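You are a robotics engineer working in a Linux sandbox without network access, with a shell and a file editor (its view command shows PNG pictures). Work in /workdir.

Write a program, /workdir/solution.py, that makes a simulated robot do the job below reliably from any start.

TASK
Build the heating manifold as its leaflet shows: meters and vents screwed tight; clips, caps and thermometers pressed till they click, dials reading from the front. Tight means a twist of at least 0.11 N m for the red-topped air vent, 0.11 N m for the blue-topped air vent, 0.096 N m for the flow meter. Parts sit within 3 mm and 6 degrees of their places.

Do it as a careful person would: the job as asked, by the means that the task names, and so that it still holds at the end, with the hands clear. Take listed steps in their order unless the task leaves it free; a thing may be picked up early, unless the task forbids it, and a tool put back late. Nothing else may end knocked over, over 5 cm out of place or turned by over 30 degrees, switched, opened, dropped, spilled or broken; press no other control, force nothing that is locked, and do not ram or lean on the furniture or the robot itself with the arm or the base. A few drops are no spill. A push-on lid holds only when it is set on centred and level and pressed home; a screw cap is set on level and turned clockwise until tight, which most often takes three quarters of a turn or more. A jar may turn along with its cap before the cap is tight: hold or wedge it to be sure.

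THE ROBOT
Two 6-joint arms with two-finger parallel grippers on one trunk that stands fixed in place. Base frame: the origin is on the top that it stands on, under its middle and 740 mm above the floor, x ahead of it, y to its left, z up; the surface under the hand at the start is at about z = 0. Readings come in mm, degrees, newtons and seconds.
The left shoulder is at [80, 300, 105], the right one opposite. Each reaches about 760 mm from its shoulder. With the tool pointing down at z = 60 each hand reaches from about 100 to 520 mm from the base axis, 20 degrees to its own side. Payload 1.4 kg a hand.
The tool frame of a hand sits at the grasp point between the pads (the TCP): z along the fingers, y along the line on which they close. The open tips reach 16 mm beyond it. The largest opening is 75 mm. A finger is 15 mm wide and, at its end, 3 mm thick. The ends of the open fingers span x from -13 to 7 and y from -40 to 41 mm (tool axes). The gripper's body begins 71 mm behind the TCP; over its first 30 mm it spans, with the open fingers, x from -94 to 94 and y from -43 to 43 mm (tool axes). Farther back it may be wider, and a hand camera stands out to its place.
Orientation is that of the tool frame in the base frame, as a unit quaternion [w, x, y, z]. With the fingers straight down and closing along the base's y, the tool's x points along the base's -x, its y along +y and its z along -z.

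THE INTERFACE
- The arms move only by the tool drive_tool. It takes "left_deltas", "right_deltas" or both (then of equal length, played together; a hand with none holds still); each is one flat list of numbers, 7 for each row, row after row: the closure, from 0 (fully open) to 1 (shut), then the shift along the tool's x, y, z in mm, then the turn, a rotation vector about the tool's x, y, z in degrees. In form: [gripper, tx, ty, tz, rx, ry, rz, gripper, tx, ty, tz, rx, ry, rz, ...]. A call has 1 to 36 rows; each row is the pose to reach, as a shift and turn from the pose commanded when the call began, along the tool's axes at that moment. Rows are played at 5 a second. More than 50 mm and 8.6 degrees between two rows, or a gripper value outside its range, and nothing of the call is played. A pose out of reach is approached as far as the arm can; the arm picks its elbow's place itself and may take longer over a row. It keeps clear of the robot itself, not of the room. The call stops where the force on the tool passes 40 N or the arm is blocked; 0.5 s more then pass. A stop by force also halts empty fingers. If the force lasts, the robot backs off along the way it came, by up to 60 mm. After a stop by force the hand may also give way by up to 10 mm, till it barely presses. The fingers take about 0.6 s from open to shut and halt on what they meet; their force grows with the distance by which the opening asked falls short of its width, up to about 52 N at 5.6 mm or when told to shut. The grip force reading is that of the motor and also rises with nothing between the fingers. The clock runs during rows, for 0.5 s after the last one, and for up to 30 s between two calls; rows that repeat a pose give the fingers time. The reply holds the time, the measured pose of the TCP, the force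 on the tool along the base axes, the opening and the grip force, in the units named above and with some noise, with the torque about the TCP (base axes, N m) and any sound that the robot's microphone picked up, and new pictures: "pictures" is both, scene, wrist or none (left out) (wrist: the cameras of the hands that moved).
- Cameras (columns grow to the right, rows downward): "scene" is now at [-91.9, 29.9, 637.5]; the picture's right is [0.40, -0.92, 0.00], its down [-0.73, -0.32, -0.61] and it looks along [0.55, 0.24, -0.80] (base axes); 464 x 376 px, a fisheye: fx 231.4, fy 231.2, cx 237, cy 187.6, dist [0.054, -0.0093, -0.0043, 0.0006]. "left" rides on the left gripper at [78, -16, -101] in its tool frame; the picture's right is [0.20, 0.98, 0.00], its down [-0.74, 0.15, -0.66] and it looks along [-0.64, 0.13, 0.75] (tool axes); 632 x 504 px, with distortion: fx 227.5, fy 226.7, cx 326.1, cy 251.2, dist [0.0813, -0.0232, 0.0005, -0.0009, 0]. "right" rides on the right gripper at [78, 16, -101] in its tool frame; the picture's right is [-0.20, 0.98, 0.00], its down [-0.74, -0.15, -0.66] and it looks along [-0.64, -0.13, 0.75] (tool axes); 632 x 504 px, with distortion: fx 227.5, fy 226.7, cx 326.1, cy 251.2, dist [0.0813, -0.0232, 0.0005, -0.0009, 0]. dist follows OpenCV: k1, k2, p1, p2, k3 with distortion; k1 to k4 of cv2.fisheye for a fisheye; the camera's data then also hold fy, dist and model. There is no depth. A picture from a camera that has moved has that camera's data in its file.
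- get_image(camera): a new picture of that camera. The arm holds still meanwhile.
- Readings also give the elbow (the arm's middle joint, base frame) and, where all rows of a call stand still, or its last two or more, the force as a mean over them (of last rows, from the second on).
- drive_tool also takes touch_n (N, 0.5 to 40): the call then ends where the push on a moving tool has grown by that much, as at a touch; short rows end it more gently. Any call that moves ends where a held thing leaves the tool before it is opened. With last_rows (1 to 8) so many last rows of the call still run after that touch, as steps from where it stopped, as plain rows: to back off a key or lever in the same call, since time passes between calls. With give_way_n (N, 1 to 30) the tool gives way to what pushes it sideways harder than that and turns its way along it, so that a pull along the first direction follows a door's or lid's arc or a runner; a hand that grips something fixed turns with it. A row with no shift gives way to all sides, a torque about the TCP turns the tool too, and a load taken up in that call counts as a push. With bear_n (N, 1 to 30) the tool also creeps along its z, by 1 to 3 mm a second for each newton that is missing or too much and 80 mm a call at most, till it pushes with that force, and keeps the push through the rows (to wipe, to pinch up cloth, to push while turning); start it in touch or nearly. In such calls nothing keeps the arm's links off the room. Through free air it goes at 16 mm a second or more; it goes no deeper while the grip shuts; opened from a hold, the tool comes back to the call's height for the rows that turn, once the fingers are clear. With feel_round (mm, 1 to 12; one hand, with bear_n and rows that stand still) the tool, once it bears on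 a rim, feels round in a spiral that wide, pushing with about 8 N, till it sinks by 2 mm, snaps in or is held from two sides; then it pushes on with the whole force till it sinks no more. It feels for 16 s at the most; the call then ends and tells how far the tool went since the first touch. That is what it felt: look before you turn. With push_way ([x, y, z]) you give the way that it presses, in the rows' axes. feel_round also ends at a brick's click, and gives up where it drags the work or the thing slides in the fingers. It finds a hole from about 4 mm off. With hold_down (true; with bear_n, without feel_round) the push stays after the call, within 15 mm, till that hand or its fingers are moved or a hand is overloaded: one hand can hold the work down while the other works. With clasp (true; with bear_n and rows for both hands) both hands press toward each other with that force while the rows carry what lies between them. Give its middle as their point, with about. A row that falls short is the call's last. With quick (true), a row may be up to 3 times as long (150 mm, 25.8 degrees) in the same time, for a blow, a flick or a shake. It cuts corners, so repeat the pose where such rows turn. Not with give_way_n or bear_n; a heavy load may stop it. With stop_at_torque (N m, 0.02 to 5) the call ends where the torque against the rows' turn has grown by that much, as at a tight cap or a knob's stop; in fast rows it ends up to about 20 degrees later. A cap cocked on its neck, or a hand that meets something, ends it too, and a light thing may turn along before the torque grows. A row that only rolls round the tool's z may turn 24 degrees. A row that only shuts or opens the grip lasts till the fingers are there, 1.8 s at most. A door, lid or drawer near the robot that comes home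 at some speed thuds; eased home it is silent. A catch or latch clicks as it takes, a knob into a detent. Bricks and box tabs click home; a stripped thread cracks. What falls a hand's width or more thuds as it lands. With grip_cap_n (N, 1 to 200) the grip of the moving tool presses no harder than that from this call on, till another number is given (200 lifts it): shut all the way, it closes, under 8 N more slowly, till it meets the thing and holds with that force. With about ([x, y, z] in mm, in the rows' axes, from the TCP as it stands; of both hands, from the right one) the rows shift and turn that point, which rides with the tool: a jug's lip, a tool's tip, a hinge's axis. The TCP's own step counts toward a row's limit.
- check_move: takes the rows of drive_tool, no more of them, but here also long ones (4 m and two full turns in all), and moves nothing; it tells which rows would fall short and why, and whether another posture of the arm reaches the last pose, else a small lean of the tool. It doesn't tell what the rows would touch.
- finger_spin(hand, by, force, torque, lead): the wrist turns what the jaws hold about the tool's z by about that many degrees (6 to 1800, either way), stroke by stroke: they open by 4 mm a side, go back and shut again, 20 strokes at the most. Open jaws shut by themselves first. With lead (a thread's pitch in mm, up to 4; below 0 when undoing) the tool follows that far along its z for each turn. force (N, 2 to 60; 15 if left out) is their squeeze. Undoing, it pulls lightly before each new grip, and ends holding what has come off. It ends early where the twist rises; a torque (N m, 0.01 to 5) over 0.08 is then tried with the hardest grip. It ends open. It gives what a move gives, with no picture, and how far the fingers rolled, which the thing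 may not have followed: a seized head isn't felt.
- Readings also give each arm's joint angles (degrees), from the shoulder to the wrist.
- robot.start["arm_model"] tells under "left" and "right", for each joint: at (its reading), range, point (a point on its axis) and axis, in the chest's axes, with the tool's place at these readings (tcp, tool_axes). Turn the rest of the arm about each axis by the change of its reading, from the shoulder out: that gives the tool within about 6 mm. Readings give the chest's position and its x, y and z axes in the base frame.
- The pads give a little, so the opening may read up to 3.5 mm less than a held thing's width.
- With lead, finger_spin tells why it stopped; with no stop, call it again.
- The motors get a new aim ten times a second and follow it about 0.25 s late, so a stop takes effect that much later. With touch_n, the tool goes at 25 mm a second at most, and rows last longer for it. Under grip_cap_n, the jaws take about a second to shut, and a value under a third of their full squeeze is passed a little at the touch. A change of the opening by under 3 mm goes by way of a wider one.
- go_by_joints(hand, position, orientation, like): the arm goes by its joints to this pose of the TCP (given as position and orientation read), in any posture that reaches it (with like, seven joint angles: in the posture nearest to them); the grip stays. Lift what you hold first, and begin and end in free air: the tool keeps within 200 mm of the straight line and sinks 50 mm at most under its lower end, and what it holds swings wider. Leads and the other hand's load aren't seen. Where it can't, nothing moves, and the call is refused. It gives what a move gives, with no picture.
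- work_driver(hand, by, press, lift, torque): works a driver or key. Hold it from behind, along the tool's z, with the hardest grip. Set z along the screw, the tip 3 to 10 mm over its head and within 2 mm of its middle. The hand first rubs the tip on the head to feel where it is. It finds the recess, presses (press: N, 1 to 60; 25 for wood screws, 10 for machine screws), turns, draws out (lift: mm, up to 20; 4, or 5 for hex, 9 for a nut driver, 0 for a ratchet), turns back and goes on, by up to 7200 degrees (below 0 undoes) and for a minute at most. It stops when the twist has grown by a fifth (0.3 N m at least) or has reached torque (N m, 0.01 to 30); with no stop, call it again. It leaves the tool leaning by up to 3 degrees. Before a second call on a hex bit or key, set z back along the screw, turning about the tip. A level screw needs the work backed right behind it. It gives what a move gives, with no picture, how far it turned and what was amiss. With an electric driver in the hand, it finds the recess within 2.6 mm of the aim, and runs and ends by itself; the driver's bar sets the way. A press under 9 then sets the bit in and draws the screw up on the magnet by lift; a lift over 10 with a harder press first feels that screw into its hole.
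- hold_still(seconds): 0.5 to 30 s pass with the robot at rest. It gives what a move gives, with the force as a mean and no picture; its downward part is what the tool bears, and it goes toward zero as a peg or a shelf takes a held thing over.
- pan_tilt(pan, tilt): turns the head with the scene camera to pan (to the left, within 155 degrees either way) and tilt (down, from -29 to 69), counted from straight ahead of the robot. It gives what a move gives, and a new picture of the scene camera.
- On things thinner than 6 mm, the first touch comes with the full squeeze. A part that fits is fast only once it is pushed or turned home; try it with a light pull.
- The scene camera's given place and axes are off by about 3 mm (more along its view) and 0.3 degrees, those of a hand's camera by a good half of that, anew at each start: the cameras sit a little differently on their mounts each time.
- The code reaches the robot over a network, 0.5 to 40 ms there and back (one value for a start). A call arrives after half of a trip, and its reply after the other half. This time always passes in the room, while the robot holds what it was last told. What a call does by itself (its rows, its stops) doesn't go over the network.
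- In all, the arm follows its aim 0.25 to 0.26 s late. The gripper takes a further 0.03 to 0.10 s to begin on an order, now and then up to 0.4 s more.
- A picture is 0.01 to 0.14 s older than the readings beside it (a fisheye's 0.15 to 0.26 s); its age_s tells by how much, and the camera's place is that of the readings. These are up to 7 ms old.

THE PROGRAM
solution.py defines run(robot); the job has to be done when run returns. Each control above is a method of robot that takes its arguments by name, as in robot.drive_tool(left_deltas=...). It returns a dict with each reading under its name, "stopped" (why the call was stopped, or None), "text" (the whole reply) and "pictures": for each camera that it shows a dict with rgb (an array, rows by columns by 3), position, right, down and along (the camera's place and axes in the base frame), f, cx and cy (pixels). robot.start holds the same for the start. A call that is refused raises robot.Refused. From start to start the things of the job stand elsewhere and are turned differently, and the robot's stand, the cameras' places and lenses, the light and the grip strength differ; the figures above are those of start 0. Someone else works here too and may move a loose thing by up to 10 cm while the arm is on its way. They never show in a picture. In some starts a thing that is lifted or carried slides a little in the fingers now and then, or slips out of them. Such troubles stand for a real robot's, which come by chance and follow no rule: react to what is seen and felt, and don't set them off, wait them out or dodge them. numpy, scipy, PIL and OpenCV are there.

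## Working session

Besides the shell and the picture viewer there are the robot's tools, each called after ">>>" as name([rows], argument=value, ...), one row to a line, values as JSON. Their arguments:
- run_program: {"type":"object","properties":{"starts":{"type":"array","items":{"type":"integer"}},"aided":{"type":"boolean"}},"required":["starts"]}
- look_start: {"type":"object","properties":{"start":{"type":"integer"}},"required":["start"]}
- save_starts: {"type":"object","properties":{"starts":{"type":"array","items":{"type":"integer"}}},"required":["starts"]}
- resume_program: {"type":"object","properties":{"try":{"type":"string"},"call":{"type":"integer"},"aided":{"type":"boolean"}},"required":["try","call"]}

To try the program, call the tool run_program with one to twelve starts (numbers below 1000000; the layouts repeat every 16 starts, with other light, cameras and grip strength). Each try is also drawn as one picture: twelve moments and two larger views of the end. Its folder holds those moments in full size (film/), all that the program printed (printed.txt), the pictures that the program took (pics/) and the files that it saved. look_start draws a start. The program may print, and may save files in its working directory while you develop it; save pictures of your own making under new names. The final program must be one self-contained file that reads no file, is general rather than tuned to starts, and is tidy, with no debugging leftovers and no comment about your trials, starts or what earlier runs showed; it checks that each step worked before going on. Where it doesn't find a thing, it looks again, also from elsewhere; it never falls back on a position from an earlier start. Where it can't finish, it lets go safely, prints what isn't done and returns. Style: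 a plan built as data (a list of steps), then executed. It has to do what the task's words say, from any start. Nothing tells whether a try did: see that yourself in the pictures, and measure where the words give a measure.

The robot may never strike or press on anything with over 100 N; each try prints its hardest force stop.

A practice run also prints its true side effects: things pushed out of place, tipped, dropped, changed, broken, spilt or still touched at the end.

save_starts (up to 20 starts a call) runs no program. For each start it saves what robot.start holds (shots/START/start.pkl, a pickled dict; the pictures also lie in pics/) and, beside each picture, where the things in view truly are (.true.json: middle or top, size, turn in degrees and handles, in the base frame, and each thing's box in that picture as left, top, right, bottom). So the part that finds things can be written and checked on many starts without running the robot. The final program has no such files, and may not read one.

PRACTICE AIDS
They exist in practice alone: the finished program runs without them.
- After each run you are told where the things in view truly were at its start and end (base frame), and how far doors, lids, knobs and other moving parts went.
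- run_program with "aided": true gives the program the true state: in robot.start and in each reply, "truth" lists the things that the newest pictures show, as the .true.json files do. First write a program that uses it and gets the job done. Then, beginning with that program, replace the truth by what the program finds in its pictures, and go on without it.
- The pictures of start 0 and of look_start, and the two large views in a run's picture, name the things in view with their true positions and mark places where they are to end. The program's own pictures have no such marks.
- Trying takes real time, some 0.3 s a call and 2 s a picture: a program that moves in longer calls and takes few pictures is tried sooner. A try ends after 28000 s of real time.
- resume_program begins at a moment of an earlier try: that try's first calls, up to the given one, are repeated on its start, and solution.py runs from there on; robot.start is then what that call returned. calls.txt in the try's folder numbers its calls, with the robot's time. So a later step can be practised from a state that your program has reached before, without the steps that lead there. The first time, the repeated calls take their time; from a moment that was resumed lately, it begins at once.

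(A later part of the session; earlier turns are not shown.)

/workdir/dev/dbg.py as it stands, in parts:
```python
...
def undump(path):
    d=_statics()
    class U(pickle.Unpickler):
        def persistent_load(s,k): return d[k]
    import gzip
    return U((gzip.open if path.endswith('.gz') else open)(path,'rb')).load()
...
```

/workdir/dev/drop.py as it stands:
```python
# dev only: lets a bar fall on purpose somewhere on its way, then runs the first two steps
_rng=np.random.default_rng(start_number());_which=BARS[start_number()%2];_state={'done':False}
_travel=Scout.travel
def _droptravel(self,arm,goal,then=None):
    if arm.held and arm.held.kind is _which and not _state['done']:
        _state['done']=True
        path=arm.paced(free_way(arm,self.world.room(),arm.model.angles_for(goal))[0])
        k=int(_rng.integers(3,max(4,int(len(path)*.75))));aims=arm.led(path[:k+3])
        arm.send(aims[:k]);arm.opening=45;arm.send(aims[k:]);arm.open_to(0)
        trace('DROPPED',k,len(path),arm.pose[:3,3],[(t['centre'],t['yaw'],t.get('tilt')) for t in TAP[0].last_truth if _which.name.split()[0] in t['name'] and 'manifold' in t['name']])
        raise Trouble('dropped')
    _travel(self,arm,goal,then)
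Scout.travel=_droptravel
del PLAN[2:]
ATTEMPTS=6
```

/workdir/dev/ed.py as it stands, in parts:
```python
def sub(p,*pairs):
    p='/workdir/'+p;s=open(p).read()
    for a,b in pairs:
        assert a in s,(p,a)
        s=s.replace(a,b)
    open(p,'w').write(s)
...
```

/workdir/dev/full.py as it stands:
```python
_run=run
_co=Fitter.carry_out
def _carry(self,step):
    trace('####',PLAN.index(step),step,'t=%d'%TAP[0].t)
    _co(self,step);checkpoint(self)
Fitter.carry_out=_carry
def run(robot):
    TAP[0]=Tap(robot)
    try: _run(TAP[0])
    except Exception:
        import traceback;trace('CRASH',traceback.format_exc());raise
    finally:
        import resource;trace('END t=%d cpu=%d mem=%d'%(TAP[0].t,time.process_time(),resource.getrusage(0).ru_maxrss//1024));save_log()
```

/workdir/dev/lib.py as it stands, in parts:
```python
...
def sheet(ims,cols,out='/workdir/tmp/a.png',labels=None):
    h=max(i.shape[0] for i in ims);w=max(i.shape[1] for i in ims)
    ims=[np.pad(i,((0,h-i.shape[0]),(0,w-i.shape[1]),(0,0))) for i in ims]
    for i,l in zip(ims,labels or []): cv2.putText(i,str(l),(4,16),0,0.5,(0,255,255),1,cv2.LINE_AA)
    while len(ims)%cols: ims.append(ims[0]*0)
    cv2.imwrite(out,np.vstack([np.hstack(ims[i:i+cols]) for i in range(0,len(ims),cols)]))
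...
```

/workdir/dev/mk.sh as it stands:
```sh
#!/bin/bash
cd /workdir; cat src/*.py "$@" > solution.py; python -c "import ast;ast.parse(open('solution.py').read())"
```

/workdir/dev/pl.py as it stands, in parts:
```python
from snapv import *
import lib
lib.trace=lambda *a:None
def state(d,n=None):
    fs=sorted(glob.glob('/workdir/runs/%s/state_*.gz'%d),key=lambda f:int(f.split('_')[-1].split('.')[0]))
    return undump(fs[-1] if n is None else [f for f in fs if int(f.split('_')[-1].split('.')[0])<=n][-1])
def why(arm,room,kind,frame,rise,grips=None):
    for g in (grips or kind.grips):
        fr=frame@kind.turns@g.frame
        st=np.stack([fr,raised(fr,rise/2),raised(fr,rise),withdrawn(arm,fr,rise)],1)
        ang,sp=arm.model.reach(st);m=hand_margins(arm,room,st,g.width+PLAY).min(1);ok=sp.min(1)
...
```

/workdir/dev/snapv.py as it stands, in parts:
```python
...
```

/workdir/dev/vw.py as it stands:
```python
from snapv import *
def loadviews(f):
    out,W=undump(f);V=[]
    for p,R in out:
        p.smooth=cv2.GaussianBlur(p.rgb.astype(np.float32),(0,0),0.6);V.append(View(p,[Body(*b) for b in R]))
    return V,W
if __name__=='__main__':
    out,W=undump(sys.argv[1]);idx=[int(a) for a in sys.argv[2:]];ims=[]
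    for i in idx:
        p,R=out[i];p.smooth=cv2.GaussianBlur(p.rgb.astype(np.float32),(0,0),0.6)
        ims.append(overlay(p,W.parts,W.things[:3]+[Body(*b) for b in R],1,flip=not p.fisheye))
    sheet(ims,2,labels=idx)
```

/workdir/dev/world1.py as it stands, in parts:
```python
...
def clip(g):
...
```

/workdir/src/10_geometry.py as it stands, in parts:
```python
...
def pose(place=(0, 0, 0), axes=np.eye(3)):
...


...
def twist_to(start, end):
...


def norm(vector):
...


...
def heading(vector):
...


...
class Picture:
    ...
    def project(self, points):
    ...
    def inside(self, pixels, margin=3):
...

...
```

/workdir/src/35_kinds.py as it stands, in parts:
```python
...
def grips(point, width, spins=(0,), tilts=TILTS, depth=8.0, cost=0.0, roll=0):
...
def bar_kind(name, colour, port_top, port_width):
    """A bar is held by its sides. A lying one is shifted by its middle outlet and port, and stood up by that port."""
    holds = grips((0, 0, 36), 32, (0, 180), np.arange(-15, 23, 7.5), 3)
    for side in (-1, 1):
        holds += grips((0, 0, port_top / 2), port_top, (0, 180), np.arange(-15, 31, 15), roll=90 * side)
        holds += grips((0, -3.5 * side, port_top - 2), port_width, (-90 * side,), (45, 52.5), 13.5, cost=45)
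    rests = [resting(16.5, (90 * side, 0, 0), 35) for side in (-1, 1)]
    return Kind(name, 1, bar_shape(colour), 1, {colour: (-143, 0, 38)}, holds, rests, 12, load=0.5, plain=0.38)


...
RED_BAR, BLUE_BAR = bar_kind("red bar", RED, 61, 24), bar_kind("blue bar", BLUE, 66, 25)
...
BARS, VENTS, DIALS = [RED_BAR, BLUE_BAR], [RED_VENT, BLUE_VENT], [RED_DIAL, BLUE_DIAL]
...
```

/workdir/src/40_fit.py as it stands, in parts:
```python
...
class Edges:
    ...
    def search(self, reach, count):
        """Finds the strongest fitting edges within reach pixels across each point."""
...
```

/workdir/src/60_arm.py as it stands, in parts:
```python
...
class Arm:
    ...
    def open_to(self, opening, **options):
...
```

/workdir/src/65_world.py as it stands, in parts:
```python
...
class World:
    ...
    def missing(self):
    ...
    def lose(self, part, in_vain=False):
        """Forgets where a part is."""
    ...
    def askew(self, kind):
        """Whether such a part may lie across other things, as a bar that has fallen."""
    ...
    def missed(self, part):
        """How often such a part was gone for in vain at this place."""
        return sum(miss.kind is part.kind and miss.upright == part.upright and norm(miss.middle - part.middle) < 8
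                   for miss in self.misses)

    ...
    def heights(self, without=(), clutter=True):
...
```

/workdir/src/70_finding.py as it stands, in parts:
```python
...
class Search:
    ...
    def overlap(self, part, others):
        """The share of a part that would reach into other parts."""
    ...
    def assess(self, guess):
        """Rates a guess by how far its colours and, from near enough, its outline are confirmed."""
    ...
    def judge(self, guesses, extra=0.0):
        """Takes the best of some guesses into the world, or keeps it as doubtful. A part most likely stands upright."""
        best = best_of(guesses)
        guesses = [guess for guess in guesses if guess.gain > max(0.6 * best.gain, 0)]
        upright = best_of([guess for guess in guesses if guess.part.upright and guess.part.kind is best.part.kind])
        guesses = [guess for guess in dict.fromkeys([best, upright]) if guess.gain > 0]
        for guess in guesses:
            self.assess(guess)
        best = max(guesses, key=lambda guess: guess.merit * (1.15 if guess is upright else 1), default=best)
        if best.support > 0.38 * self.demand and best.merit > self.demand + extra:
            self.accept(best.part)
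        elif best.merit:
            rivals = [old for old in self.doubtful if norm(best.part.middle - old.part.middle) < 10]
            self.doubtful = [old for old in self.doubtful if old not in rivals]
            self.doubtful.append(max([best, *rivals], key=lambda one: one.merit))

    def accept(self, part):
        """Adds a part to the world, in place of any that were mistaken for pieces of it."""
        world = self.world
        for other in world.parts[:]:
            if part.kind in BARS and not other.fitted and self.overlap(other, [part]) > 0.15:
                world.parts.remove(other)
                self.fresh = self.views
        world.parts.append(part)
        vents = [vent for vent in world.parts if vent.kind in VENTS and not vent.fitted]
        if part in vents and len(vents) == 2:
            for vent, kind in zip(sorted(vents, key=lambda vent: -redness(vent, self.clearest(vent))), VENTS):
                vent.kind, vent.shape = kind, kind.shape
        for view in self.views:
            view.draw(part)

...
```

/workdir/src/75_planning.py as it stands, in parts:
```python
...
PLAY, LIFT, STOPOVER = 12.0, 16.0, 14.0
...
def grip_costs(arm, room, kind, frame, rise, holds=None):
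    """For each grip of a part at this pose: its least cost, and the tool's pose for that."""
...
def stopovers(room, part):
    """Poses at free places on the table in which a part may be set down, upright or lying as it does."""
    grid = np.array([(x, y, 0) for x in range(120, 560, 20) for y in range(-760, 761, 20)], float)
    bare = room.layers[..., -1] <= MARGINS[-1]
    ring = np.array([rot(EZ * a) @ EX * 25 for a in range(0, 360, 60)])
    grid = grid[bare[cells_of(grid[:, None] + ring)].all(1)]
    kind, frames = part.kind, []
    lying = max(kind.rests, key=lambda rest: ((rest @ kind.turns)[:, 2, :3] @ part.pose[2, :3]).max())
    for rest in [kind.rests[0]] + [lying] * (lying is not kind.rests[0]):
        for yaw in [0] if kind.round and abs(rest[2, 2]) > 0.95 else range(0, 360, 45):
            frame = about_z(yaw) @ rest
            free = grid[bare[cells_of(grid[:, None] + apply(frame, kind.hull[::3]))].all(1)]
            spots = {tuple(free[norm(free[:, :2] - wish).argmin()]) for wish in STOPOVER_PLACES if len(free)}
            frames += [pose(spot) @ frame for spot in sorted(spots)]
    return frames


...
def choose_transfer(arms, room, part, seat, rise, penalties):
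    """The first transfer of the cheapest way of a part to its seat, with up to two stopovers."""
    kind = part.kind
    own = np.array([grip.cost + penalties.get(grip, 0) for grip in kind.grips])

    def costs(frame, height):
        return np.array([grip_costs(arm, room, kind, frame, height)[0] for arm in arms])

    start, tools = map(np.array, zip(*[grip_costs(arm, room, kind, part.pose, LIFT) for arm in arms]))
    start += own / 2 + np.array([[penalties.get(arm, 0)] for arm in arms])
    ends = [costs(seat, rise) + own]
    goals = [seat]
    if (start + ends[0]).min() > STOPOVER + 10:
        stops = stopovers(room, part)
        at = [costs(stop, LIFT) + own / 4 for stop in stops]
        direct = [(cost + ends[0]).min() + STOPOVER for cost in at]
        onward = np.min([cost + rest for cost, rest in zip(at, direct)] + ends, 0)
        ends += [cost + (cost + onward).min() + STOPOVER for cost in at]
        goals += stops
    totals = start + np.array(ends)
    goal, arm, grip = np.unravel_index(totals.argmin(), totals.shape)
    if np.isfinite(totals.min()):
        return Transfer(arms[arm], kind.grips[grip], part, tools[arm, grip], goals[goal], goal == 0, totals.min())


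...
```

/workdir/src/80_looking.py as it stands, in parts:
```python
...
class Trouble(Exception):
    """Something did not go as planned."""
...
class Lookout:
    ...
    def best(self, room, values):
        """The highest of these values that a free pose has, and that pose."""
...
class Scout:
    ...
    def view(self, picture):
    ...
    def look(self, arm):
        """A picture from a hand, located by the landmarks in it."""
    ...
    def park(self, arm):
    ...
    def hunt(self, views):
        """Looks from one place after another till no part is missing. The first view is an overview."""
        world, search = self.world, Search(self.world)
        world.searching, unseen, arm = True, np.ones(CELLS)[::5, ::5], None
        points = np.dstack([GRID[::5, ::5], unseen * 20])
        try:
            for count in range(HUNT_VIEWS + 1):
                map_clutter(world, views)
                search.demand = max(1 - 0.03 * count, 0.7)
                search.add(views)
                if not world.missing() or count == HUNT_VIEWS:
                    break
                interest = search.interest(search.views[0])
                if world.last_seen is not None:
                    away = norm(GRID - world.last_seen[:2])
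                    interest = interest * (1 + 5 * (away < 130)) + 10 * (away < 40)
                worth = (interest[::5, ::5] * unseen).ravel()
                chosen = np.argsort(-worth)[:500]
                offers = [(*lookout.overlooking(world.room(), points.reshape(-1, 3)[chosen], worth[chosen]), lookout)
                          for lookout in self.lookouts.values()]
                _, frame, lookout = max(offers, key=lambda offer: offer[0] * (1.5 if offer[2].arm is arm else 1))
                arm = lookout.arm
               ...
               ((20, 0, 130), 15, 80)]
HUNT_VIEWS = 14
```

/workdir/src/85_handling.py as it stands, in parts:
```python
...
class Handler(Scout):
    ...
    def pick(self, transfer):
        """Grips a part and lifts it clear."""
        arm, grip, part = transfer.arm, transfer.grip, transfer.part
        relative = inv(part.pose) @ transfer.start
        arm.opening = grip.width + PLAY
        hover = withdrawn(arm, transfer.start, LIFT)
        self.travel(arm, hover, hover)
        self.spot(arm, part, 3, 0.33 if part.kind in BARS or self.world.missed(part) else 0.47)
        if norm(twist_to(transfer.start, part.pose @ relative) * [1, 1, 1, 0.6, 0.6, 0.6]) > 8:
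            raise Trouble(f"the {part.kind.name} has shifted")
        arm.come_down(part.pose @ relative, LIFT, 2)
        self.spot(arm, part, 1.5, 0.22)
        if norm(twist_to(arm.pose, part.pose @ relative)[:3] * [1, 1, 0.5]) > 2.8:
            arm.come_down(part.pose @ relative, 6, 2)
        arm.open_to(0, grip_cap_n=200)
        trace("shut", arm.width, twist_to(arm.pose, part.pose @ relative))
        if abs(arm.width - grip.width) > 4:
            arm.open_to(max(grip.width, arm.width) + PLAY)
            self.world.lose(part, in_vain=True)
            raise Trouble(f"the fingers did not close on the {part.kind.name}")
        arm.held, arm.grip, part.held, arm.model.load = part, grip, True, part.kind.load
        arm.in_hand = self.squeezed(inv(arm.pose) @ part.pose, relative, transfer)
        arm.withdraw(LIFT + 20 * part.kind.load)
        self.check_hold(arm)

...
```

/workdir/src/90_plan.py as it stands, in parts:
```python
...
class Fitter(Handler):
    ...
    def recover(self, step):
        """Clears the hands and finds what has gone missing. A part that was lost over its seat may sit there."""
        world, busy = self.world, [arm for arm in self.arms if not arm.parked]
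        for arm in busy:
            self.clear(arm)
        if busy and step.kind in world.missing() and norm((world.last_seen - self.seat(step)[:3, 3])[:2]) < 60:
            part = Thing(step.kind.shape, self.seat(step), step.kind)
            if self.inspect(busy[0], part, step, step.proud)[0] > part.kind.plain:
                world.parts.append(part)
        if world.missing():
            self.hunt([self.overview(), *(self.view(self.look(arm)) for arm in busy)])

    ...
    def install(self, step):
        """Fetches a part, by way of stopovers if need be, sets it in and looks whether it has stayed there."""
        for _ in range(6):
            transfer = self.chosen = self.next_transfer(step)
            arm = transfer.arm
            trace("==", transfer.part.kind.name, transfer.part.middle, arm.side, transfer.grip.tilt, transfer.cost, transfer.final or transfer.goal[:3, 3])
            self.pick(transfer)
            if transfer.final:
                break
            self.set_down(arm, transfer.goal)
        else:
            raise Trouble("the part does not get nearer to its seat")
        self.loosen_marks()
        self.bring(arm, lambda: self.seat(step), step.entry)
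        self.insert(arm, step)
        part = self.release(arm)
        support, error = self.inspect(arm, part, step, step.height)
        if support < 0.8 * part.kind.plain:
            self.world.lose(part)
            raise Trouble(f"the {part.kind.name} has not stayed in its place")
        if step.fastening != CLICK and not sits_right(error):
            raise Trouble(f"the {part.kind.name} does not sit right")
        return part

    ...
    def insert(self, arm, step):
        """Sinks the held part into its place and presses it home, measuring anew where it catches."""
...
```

```bash
cd /workdir && for s in 100 102 104; do echo "--- $s"; awk '/DROPPED/,0' runs/024_start$s/trace.txt | grep -v " came \| sink \| press \|checkpoint" | awk '!/ hunt /||c++<3' | cut -c1-170 | head -48; done
```

```text
--- 100
37 DROPPED 9 15 [404.9 170.7 126.2] [([413.0, 270.0, 42.0], -37.0, 51)]
37 TROUBLE dropped
40 hunt ['red bar'] left [397.5 229.9 187.2] 1
42    offer red bar [411.0 275.0 35.0] lying 0.46 0.39 
42 hunt ['blue thermometer'] left [339.3 259.7 150.4] 0
44 hunt ['blue thermometer'] left [379.2 -87.8 200.6] 0
73 == red bar [413.4 270.3 41.8] left 52.50 62.47 [180.0 560.0 0.0]
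75 spot 0.52 [-0.2 -0.1 0.2 0.6 0.2 0.1]
77 spot 0.54 [0.7 -0.4 0.0 0.0 0.0 0.1]
78 shut 23.80 [0.5 1.1 -1.2 0.0 0.2 0.1]
81 gauge [5.6] [-0.1 0.5 0.8 -0.2 0.0 -0.0]
85 down -0.05
88 == red bar [179.0 559.0 37.0] left 15.00 5.39 True
90 spot 0.68 [6.5 -4.0 -2.1 -2.2 -2.8 -0.9]
92 spot 0.55 [0.6 -1.3 1.2 -1.5 -0.9 0.0]
93 shut 33.90 [-0.4 -2.5 0.8 -1.8 -1.3 -0.1]
96 gauge [4.4] [0.3 0.7 -0.2 -0.3 0.1 0.3]
105 confirm 0.51 [0.3 0.5 0.0 0.0 0.0 -0.2] T[-0 1 0 yaw 0 tilt 0]
105 #### 1 blue bar on the plate, set in t=296
105 == blue bar [355.3 398.7 42.0] left 15.00 4.05 True
107 spot 0.55 [1.0 -0.4 0.0 0.0 0.0 -0.9]
110 spot 0.46 [0.3 0.1 0.0 0.0 0.0 0.2]
111 shut 33.60 [-0.2 0.8 0.4 -0.4 0.1 0.4]
114 gauge [4.4] [-0.0 0.5 1.0 -0.2 -0.2 0.0]
123 confirm 0.53 [0.4 0.2 0.0 0.0 0.0 -0.3] T[-0 1 0 yaw 0 tilt 0]
125 END t=335 cpu=103 mem=421
--- 102
39 DROPPED 9 25 [390.7 476.1 159.8] [([368.0, 528.0, 108.0], 14.0, 0)]
39 TROUBLE dropped
42 hunt ['red bar'] left [519.2 498.5 179.5] 0
44 hunt ['red bar'] left [406.7 599.6 163.0] 1
46 hunt ['red bar'] left [431.3 32.7 187.4] 0
73 TROUBLE no red bar is to be found
78    offer red bar [361.0 387.0 27.0] lying 0.88 0.44 ACC
78 TROUBLE no red bar is within reach
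83    offer red bar [360.0 388.0 27.0] lying 0.92 0.46 ACC
83    offer red bar [360.0 388.0 27.0] lying 0.93 0.46 ACC
83    offer red bar [360.0 388.0 27.0] lying 0.92 0.47 ACC
83    offer red bar [359.0 392.0 38.0]  0.87 0.30 ACC
85    offer red bar [360.0 388.0 27.0] lying 0.88 0.47 ACC
85    offer red bar [360.0 388.0 27.0] lying 0.89 0.47 ACC
85    offer red bar [360.0 388.0 27.0] lying 0.89 0.47 ACC
85    offer red bar [359.0 392.0 38.0]  0.82 0.30 ACC
89    offer red bar [359.0 392.0 38.0]  0.85 0.30 ACC
91    offer red bar [359.0 392.0 38.0]  0.85 0.30 ACC
93    offer red bar [359.0 392.0 38.0]  0.85 0.30 ACC
96    offer red bar [359.0 392.0 38.0]  0.85 0.30 ACC
98    offer red bar [359.0 392.0 38.0]  0.85 0.30 ACC
98 == red bar [358.6 391.6 37.6] left 15.00 5.38 True
101 spot 0.34 [-6.3 -3.1 0.0 -0.0 0.0 0.2]
105 spot 0.34 [-3.7 4.7 -1.0 2.1 0.8 -0.1]
109 shut 33.50 [-5.5 -0.3 -15.3 -0.8 2.0 -0.0]
112 gauge [3.7] [0.2 -0.5 4.5 -0.0 -2.0 0.2]
121 confirm 0.30 [0.0 -5.0 0.0 0.0 0.0 0.1] T[-5 -12 18 yaw 0 tilt 90]
123 confirm 0.22 [-2.4 -0.3 0.0 0.0 0.0 0.2] T[-5 -12 18 yaw -0 tilt 90]
125 confirm 0.13 [-2.3 1.3 0.0 0.0 0.0 0.3] T[-5 -12 18 yaw -0 tilt 90]
125 TROUBLE the red bar has not stayed in its place
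127 confirm 0.16 [-2.5 0.6 0.0 0.0 0.0 0.9] T[-5 -12 18 yaw 0 tilt 90]
129 confirm 0.21 [-2.3 1.0 0.0 0.0 0.0 0.3] T[-5 -12 18 yaw -0 tilt 90]
131 confirm 0.28 [-2.1 -6.4 0.0 0.0 0.0 0.3] T[-5 -12 18 yaw -0 tilt 90]
133    offer red bar [383.0 221.0 42.0]  0.66 0.35 ACC
133 == red bar [379.4 219.3 40.5] left 0 71.56 [175.0 540.0 16.5]
136 spot 0.66 [-0.8 1.9 5.5 2.4 -1.6 -0.2]
138 spot 0.54 [0.1 0.7 0.0 -0.0 -0.0 -0.1]
139 shut 61.50 [-0.5 -0.2 -0.7 0.1 0.1 -0.4]
142 gauge [5.0] [-0.4 -0.1 1.6 -0.6 0.3 0.4]
145 down -1.06
148 == red bar [138.0 541.4 16.5] left 52.50 64.40 [200.0 700.0 0.0]
150 spot 0.48 [-0.4 0.2 0.0 0.0 0.0 0.6]
152 spot 0.42 [0.0 0.2 -2.7 0.0 3.4 0.1]
153 shut 24.60 [1.5 -0.1 1.5 0.5 3.3 -0.3]
156 gauge [5.2] [-11.8 0.1 9.8 0.2 -12.9 -0.0]
159 gauge [5.1] [-0.4 -0.1 0.5 0.3 -0.9 0.1]
163 down -0.19
166 == red bar [201.4 700.0 37.0] left 15.00 7.11 True
--- 104
39 DROPPED 8 15 [396.7 339.8 124.0] [([347.0, 372.0, 30.0], -20.0, 96)]
39 TROUBLE dropped
42 hunt ['red bar'] left [416.9 358.8 142.6] 1
44 hunt ['red bar'] left [462.9 403.8 188.2] 1
46    offer red bar [349.0 374.0 29.0] lying 0.85 0.53 ACC
46    offer red bar [349.0 375.0 34.0]  0.77 0.34 ACC
46 TROUBLE no red bar is within reach
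48    offer red bar [349.0 374.0 29.0] lying 0.88 0.52 ACC
48    offer red bar [349.0 376.0 34.0]  0.78 0.34 ACC
48    offer red bar [349.0 374.0 29.0] lying 0.85 0.53 ACC
48    offer red bar [349.0 376.0 34.0]  0.79 0.34 ACC
48    offer red bar [349.0 376.0 34.0]  0.78 0.36 ACC
48 hunt ['red bar'] left [348.8 393.8 188.3] 1
50    offer red bar [349.0 374.0 29.0] lying 0.84 0.53 ACC
50    offer red bar [349.0 376.0 34.0]  0.80 0.34 ACC
50    offer red bar [349.0 374.0 29.0] lying 0.84 0.52 ACC
50    offer red bar [349.0 375.0 33.0]  0.79 0.35 ACC
50    offer red bar [349.0 376.0 34.0]  0.77 0.36 ACC
52    offer red bar [351.0 373.0 28.0] lying 0.86 0.47 ACC
57    offer red bar [348.0 378.0 27.0]  0.83 0.33 ACC
57 == red bar [348.0 378.1 27.5] left 7.50 7.42 True
59 spot 0.30 [-14.5 -1.6 10.7 -3.2 4.3 0.3]
59 TROUBLE the red bar is not where it was seen
64    offer red bar [344.0 378.0 30.0]  0.82 0.33 ACC
64 TROUBLE no red bar is within reach
66    offer red bar [348.0 374.0 29.0] lying 0.87 0.48 ACC
66    offer red bar [348.0 378.0 28.0]  0.78 0.31 ACC
66    offer red bar [348.0 374.0 29.0] lying 0.88 0.48 ACC
66    offer red bar [348.0 378.0 28.0]  0.87 0.32 ACC
68    offer red bar [348.0 374.0 29.0] lying 0.89 0.49 ACC
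68    offer red bar [348.0 374.0 29.0] lying 0.89 0.49 ACC
68    offer red bar [348.0 374.0 29.0] lying 0.88 0.49 ACC
68    offer red bar [353.0 376.0 30.0]  0.81 0.31 ACC
68    offer red bar [348.0 374.0 29.0] lying 0.89 0.49 ACC
68    offer red bar [348.0 378.0 28.0]  0.79 0.32 ACC
68    offer red bar [348.0 378.0 28.0]  0.88 0.32 ACC
70    offer red bar [348.0 374.0 29.0] lying 0.87 0.49 ACC
70    offer red bar [348.0 378.0 28.0]  0.85 0.32 ACC
72    offer red bar [348.0 378.0 28.0]  0.85 0.32 ACC
74    offer red bar [348.0 378.0 28.0]  0.85 0.33 ACC
76    offer red bar [348.0 378.0 28.0]  0.85 0.32 ACC
78    offer red bar [348.0 378.0 28.0]  0.85 0.33 ACC
78 == red bar [348.1 378.3 27.5] left 15.00 8.88 True
80 spot 0.31 [-12.5 -2.8 10.5 -3.6 4.2 0.2]
80 TROUBLE the red bar is not where it was seen
85    offer red bar [343.0 376.0 37.0]  0.82 0.33 ACC
85    offer red bar [348.0 375.0 37.0]  0.83 0.31 ACC
85    offer red bar [340.0 377.0 38.0]  0.81 0.35 ACC
```

```bash
cd /workdir && for s in 101 103 105; do echo "--- $s"; grep "DROPPED\| == \|gauge\|lack\|TROUBLE\| shut \|# stop" runs/024_start$s/trace.txt | cut -c1-170; done; grep -c lack runs/024*/trace.txt
```

```text
--- 101
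29 == red bar [319.1 466.3 42.0] left 15.00 4.03 True
35 shut 33.80 [-0.6 -1.4 -0.1 -0.1 0.2 -0.2]
36 TROUBLE the red bar slipped out of the fingers
37   # stopped in row 1 (left hand): the held thing left the tool 
48 == red bar [309.6 461.2 54.0] left 22.50 4.96 True
53 shut 34.10 [-1.0 -1.4 2.1 -2.5 0.0 -0.3]
56 gauge [4.1] [0.7 -0.9 0.9 -0.0 -0.5 -0.4]
67 == blue bar [337.7 389.1 42.0] left 15.00 3.86 True
72 shut 33.80 [-0.4 -0.1 -1.2 -0.0 0.1 -0.4]
76 DROPPED 5 17 [334.6 260.6 149.2] [([376.0, 447.0, 34.0], 2.0, 90)]
76 TROUBLE dropped
81 == blue bar [377.0 450.4 33.5] left 15 68.01 [144.7 515.3 16.5]
86 shut 66.10 [-0.8 -0.5 -1.2 -0.6 0.6 -0.1]
89 gauge [5.7] [0.7 -0.7 0.4 0.5 -0.7 -0.1]
96 == blue bar [117.6 540.4 16.5] left 52.50 61.80 [320.0 580.0 0.0]
101 shut 25.50 [0.6 0.6 -0.3 -0.2 0.1 -0.2]
104 gauge [5.0] [-2.0 -0.2 1.8 -0.3 -1.3 -0.2]
111 == blue bar [318.6 580.0 37.0] left 22.50 4.91 True
116 shut 33.70 [-0.1 -1.5 -3.1 -1.8 0.8 0.1]
119 gauge [4.3] [-0.3 0.2 1.8 -0.1 -0.7 0.5]
--- 103
32 == red bar [341.0 605.1 42.0] left 15.00 4.31 True
37 shut 34.00 [0.9 -0.8 -0.6 0.2 0.2 0.1]
40 gauge [4.6] [4.1 -0.6 -1.4 -0.2 1.2 -0.1]
49 == blue bar [343.7 525.6 42.0] left 15.00 4.14 True
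54 shut 33.70 [1.6 0.2 -0.9 -0.3 0.1 -0.3]
58 DROPPED 7 16 [330.5 330.6 142.5] [([309.0, 407.0, 31.0], 2.0, 53)]
58 TROUBLE dropped
65 == blue bar [310.5 400.6 30.9] left 45 59.40 [120.0 620.0 0.0]
70 shut 25.90 [1.3 -0.2 0.9 -0.0 0.0 -0.2]
73 gauge [4.9] [-4.9 -0.4 5.2 0.3 -6.2 -0.2]
76 gauge [4.9] [-0.1 -0.1 0.1 0.0 -0.2 -0.0]
83 == blue bar [119.0 619.0 37.0] left 22.50 5.16 True
88 shut 34.10 [1.0 -1.1 0.2 -1.4 -0.5 0.2]
91 gauge [4.5] [0.3 0.5 1.0 -0.4 -0.1 0.5]
--- 105
26 == red bar [333.2 529.9 42.0] left 15.00 4.07 True
31 shut 33.70 [1.5 -0.6 -1.2 -0.2 0.1 -0.3]
34 gauge [4.6] [3.0 -0.5 -1.1 0.0 1.1 0.2]
43 == blue bar [332.6 450.0 42.0] left 15.00 3.90 True
48 shut 33.60 [1.4 -0.9 0.4 -0.1 0.0 -0.3]
52 DROPPED 5 16 [330.2 300.1 145.2] [([337.0, 383.0, 49.0], -51.0, 91)]
52 TROUBLE dropped
87 == blue bar [330.7 385.4 51.0] left 15 66.41 [155.0 560.0 16.5]
93 shut 66.50 [0.4 -1.0 -0.1 -0.3 0.1 -0.4]
96 gauge [6.0] [0.9 -0.1 1.4 1.1 -0.3 -0.3]
103 == blue bar [118.0 558.6 16.5] left 52.50 59.31 [320.0 620.0 0.0]
108 shut 25.40 [-0.4 0.3 -0.7 -0.1 -1.3 -0.5]
111 gauge [5.4] [-9.0 0.3 10.3 -0.2 -11.6 -0.0]
114 gauge [5.7] [-0.0 -0.2 -0.0 0.2 0.0 -0.1]
121 == blue bar [318.6 620.0 37.0] left 22.50 4.99 True
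126 shut 33.90 [0.9 -0.1 -1.0 -2.4 0.3 0.0]
129 gauge [4.4] [1.9 -0.4 -1.7 0.1 0.3 -0.2]
runs/024_start100/trace.txt:0
runs/024_start101/trace.txt:0
runs/024_start102/trace.txt:0
runs/024_start103/trace.txt:0
runs/024_start104/trace.txt:0
runs/024_start105/trace.txt:0
```

```bash
cd /workdir/dev && export OMP_NUM_THREADS=1 && cat d2.py; ls ../runs/024_start10[24]/views; python - <<'E'
from pl import *
ims=[]
for d,n in (('102','0073'),('104','0046')):
    out,W=undump('/workdir/runs/024_start%s/views/%s.pkl'%(d,n))
    P=np.array([355,380,30])
    ps=sorted([p for p,_ in out if p.inside(p.project(P),40) and (P-p.pose[:3,3])@p.pose[:3,2]>0],key=lambda p:norm(p.pose[:3,3]-P))[:2]
    for p in ps:
        p.smooth=cv2.GaussianBlur(p.rgb.astype(np.float32),(0,0),0.6)
        ims.append(p.rgb[::-1,::-1,::-1].copy())
sheet(ims,2)
E
```

```text
from vw import *
import lib
def redo(f,n0=11,verbose=True):
    V,W=loadviews(f);W.misses=[];old=W.parts;W.parts=[];W.bare[:]=False
    def tr(*a):
        if a[0]=='offer' and a[3]>.2 and verbose and (a[3]<.55 or a[2][1]<.5): print('   offer',a[1].kind.name,a[1].middle.round(),'' if a[1].upright else 'lying','%.2f %.2f'%(a[2][1],a[3]))
    lib.trace=tr
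    S=Search(W)
    for i,views in enumerate([V[:n0]]+[[v] for v in V[n0:]]):
        map_clutter(W,views);S.demand=max(1-.03*i,.7);S.add(views);print(i,[k.name for k in W.missing()])
        if not W.missing(): break
    return V,W,S
if __name__=='__main__':
    V,W,S=redo(sys.argv[1])
    for p in W.parts:
        if p.kind in BARS+VENTS+[CLIP]: print(p.kind.name,p.middle.round())
../runs/024_start102/views:
0029.pkl
0073.pkl
0078.pkl
0098.pkl
0133.pkl

../runs/024_start104/views:
0029.pkl
0046.pkl
0057.pkl
0064.pkl
0078.pkl
0090.pkl
```

View /workdir/tmp/a.png

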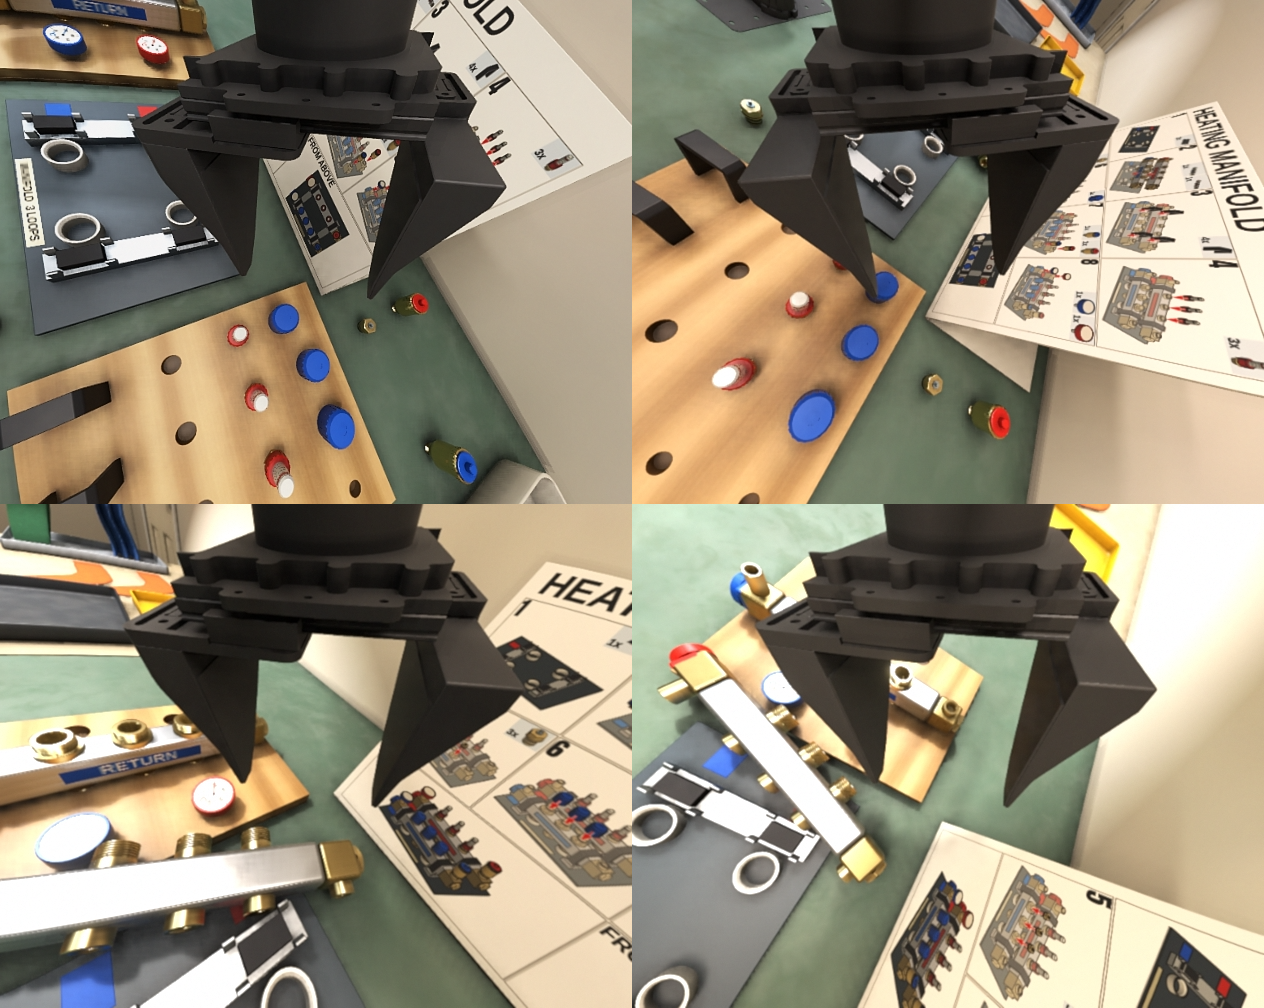

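```bash
cd /workdir/dev && export OMP_NUM_THREADS=1 && python - <<'E'
from pl import *
H=state('024_start102',None)
for d,n in (('102','0078'),('104','0046')):
    out,W=undump('/workdir/runs/024_start%s/views/%s.pkl'%(d,n));W.searching=False
    bar=[p for p in W.parts if p.kind is RED_BAR][0];print(bar.middle,bar.pose[2,:3],heading(bar.pose[:,0]))
    room=W.room([bar]);side=1 if bar.pose[2,1]<0 else -1
    for depth in (8,12,17,21):
        print(depth);why(H.arms[0],room,RED_BAR,bar.pose,16,grips((0,0,30.5),61,(0,180),(0,15),depth,roll=90*side))
    print('beam');why(H.arms[0],room,RED_BAR,bar.pose,16,grips((0,-12*side,35),32,(0,180),(0,15),15,roll=90*side))
    why(H.arms[0],room,RED_BAR,bar.pose,16,[g for g in RED_BAR.grips if g.cost>40])
E
```

```text
[360.55 387.48  26.83] [-0.01  1.   -0.09] -9.551246451720667
8
left [ 0.   0.  30.5] 0 spare [34. 32. 30. 19.] margins [ 4.  9. 24.]
left [ 0.   0.  30.5] 15 spare [50. 48. 46. 35.] margins [ 4. 13. 24.]
12
left [ 0.   0.  30.5] 0 spare [33. 31. 29. 18.] margins [ 9. 13. 24.]
left [ 0.   0.  30.5] 15 spare [49. 47. 45. 34.] margins [ 6. 13. 24.]
17
left [ 0.   0.  30.5] 0 spare [32. 30. 28. 17.] margins [13. 13. 24.]
left [ 0.   0.  30.5] 15 spare [48. 46. 44. 33.] margins [ 9. 13. 24.]
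21
left [ 0.   0.  30.5] 0 spare [31. 29. 27. 16.] margins [18. 13. 24.]
left [ 0.   0.  30.5] 15 spare [47. 45. 43. 32.] margins [13. 18. 24.]
beam
left [ 0. 12. 35.] 0 spare [30. 28. 26. 15.] margins [18. 24. 24.]
left [ 0. 12. 35.] 15 spare [45. 44. 42. 30.] margins [18. 24. 24.]
left [ 0.  -3.5 59. ] 45 spare [41. 41. 41. 26.] margins [6. 0. 0.]
left [ 0.  -3.5 59. ] 52.5 spare [43. 43. 41. 27.] margins [6. 0. 6.]
[348.63 374.36  28.91] [-0.04  1.   -0.04] -20.13901164568409
8
left [ 0.   0.  30.5] 0 spare [32. 30. 28. 17.] margins [ 4.  6. 24.]
left [ 0.   0.  30.5] 15 spare [45. 44. 42. 30.] margins [ 4.  9. 24.]
12
left [ 0.   0.  30.5] 0 spare [31. 29. 27. 16.] margins [ 9.  9. 24.]
left [ 0.   0.  30.5] 15 spare [45. 43. 41. 29.] margins [ 6. 13. 24.]
17
left [ 0.   0.  30.5] 0 spare [30. 28. 26. 15.] margins [ 9. 13. 24.]
left [ 0.   0.  30.5] 15 spare [43. 42. 40. 28.] margins [ 9. 13. 24.]
21
left [ 0.   0.  30.5] 0 spare [29. 27. 25. 14.] margins [ 9. 13. 24.]
left [ 0.   0.  30.5] 15 spare [42. 41. 39. 27.] margins [13. 18. 24.]
beam
left [ 0. 12. 35.] 0 spare [28. 26. 24. 13.] margins [18. 24. 24.]
left [ 0. 12. 35.] 15 spare [41. 39. 37. 26.] margins [18. 24. 24.]
left [ 0.  -3.5 59. ] 45 spare [38. 38. 38. 30.] margins [1. 0. 2.]
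left [ 0.  -3.5 59. ] 52.5 spare [33. 33. 33. 30.] margins [ 1.  0. 13.]
```

```bash
cd /workdir/dev && export OMP_NUM_THREADS=1 && python - <<'E'
from pl import *
H=state('024_start102',None)
out,W=undump('/workdir/runs/024_start104/views/0046.pkl');W.searching=False
bar=[p for p in W.parts if p.kind is RED_BAR][0];room=W.room([bar]);K=RED_BAR
def tag(c): return ''.join(sorted({('N' if g.width==32 else 'A' if g.cost>40 else 'c' if g.frame[0,0]<0 else 'd') for g,x in zip(K.grips,c) if np.isfinite(x)}))
print('start',[tag(grip_costs(a,room,K,bar.pose,16)[0]) for a in H.arms])
for st in stopovers(room,bar):
    t=[tag(grip_costs(a,room,K,st,16)[0]) for a in H.arms]
    if any(t): print('up' if st[2,2]>.9 else 'ly',int(round(heading(st[:,0]))),st[:2,3].round(),t,end='; ')
h=W.heights();im=cv2.applyColorMap(np.uint8(np.clip(h*2,0,255)),cv2.COLORMAP_TURBO)[::-1,::-1][60:480].copy();cv2.imwrite('/workdir/tmp/a.png',im)
E
```

```text
start ['c', '']
up 0 [160. 680.] ['AN', '']; up 0 [320. 700.] ['AN', '']; up 45 [120. 640.] ['N', '']; up 90 [120.  20.] ['N', 'N']; up 90 [140.  40.] ['N', 'N']; up 90 [140. 100.] ['AN', 'N']; up 90 [140. 520.] ['AN', '']; up 180 [160. 680.] ['AN', '']; up 180 [320. 700.] ['AN', '']; up -135 [120. 640.] ['N', '']; up -90 [140.  20.] ['N', 'N']; up -90 [140.  80.] ['N', 'N']; up -90 [140. 500.] ['AN', '']; ly 0 [200. 735.] ['cd', '']; ly 0 [220. 735.] ['cd', '']; ly 0 [300. 735.] ['cd', '']; ly 45 [ 95. 665.] ['c', '']; ly 90 [ 85. 580.] ['c', '']; ly 90 [105.  40.] ['d', 'c']; ly 90 [105. 100.] ['d', 'c']; ly 180 [200. 665.] ['cd', '']; ly 180 [220. 665.] ['cd', '']; ly 180 [260. 665.] ['cd', '']; ly -135 [145. 635.] ['d', '']; ly -90 [155.  40.] ['c', 'd']; ly -90 [155. 560.] ['Ad', '']; ly -90 [175.  20.] ['c', 'd']; 
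```

View /workdir/tmp/a.png

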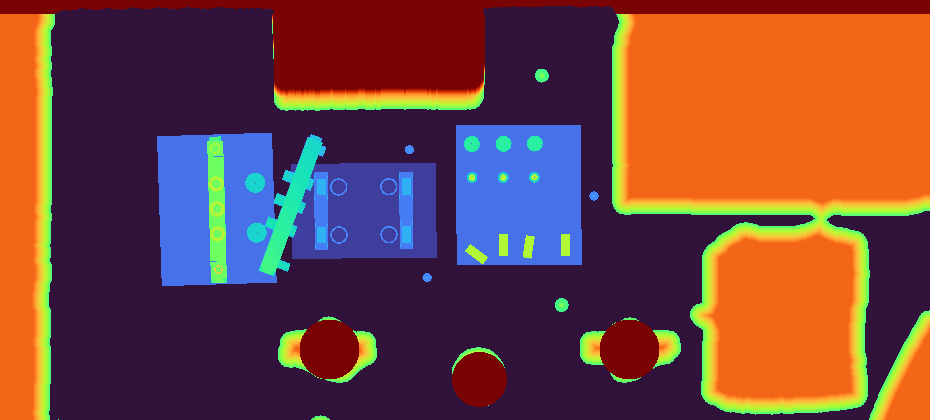

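```bash
cd /workdir && python - <<'E'
import sys;sys.path.insert(0,'dev')
from ed import *
sub('src/75_planning.py',('''        direct = [(cost + ends[0]).min() + STOPOVER for cost in at]
        onward = np.min([cost + rest for cost, rest in zip(at, direct)] + ends, 0)
        ends += [cost + (cost + onward).min() + STOPOVER for cost in at]
        goals += stops
''','''        for _ in range(4):
            onward = np.min(ends, 0)
            ends[1:] = [cost + (cost + onward).min() + STOPOVER for cost in at]
        goals += stops
'''),('with up to two stopovers','with up to four stopovers'),('else range(0, 360, 45):','else range(0, 360, 30 if kind in BARS else 45):'))
sub('src/35_kinds.py',('''        holds += grips((0, 0, port_top / 2), port_top, (0, 180), np.arange(-15, 31, 15), roll=90 * side)
''','''        for depth in (9, 17):
            holds += grips((0, 0, port_top / 2), port_top, (0, 180), (-15, 0, 15, 30), depth, depth / 4, 90 * side)
'''))
sub('src/65_world.py',('''        return sum(miss.kind is part.kind and miss.upright == part.upright and norm(miss.middle - part.middle) < 8
                   for miss in self.misses)''','''        near = [miss for miss in self.misses if miss.kind is part.kind and norm(miss.middle - part.middle) < 20]
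        return sum(part.kind in BARS or miss.upright == part.upright and norm(miss.middle - part.middle) < 8 for miss in near)'''))
sub('src/70_finding.py',('''guess.merit * (1.15 if guess is upright else 1), default=best)''','''guess.merit * (bonus if guess is upright else 1), default=best)'''),
('''        for guess in guesses:
            self.assess(guess)
''','''        for guess in guesses:
            self.assess(guess)
        bonus = 1 if not guesses or self.world.askew(best.part.kind) else 1.15
'''),
('''            if part.kind in BARS and not other.fitted and self.overlap(other, [part]) > 0.15:''',
'''            if part.kind in BARS and not world.askew(part.kind) and self.overlap(other, [part]) > 0.15:'''))
sub('src/80_looking.py',('''        """Looks from one place after another till no part is missing. The first view is an overview."""''',
'''        """Looks for the missing parts in these views, then in an overview, and then from one place after another."""'''),
('''                interest = search.interest(search.views[0])
''','''                if not count:
                    for parking in self.arms:
                        self.park(parking)
                    views = [self.overview()]
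                    overview = views[0]
                    continue
                interest = search.interest(overview)
'''),('HUNT_VIEWS = 14','HUNT_VIEWS = 15'))
sub('src/90_plan.py',('''            self.hunt([self.overview(), *(self.view(self.look(arm)) for arm in busy)])''','''            self.hunt([self.view(self.look(arm)) for arm in busy])'''),
('''        for _ in range(6):
            transfer = self.chosen''','''        for _ in range(8):
            transfer = self.chosen'''))
sub('src/85_handling.py',('''        arm.open_to(0, grip_cap_n=200)
''','''        if norm(twist_to(arm.pose, part.pose @ relative)[:3]) > 7:
            self.world.lose(part, in_vain=True)
            raise Trouble(f"the fingers do not get round the {part.kind.name}")
        arm.open_to(0, grip_cap_n=200)
'''))
E
grep -h " shut " runs/02[1-3]*/trace.txt | python -c "
import sys,re,numpy as np
v=np.array([[float(x) for x in re.findall(r'-?\d+\.?\d*',l.split('[')[1])][:3] for l in sys.stdin]);print(len(v),np.sort(np.linalg.norm(v,axis=1))[-12:].round(1))"
grep -n "def hunt" -A42 src/80_looking.py | head -30
sed -i 's/^del PLAN\[2:\]/del PLAN[2:]\n_fin=Fitter.finish\ndef _finish(self):\n    _fin(self);self.overview();trace("DIALS",[(t["centre"],t.get("tilt")) for t in TAP[0].last_truth if "thermo" in t["name"]])\nFitter.finish=_finish/' dev/drop.py; dev/mk.sh dev/aid.py dev/dbg.py dev/full.py dev/drop.py
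```

```text
251 [3.2 3.2 3.3 3.4 3.5 3.9 3.9 4.  4.  4.  4.1 5.9]
143:    def hunt(self, views):
144-        """Looks for the missing parts in these views, then in an overview, and then from one place after another."""
145-        world, search = self.world, Search(self.world)
146-        world.searching, unseen, arm = True, np.ones(CELLS)[::5, ::5], None
147-        points = np.dstack([GRID[::5, ::5], unseen * 20])
148-        try:
149-            for count in range(HUNT_VIEWS + 1):
150-                map_clutter(world, views)
151-                search.demand = max(1 - 0.03 * count, 0.7)
152-                search.add(views)
153-                if not world.missing() or count == HUNT_VIEWS:
154-                    break
155-                if not count:
156-                    for parking in self.arms:
157-                        self.park(parking)
158-                    views = [self.overview()]
159-                    overview = views[0]
160-                    continue
161-                interest = search.interest(overview)
162-                if world.last_seen is not None:
163-                    away = norm(GRID - world.last_seen[:2])
164-                    interest = interest * (1 + 5 * (away < 130)) + 10 * (away < 40)
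165-                worth = (interest[::5, ::5] * unseen).ravel()
166-                chosen = np.argsort(-worth)[:500]
167-                offers = [(*lookout.overlooking(world.room(), points.reshape(-1, 3)[chosen], worth[chosen]), lookout)
168-                          for lookout in self.lookouts.values()]
169-                _, frame, lookout = max(offers, key=lambda offer: offer[0] * (1.5 if offer[2].arm is arm else 1))
170-                arm = lookout.arm
171-                arm.opening = FULL_OPENING
172-                trace("hunt", [kind.name for kind in world.missing()], arm.side, frame[:3, 3], len(search.doubtful))
```

```bash
cd /workdir && sed -i 's/part.pose @ relative)\[:3\]) > 7:/part.pose @ relative)[:3]) > 8:/' src/85_handling.py && dev/mk.sh dev/aid.py dev/dbg.py dev/full.py dev/drop.py
```

```text
(no output)
```

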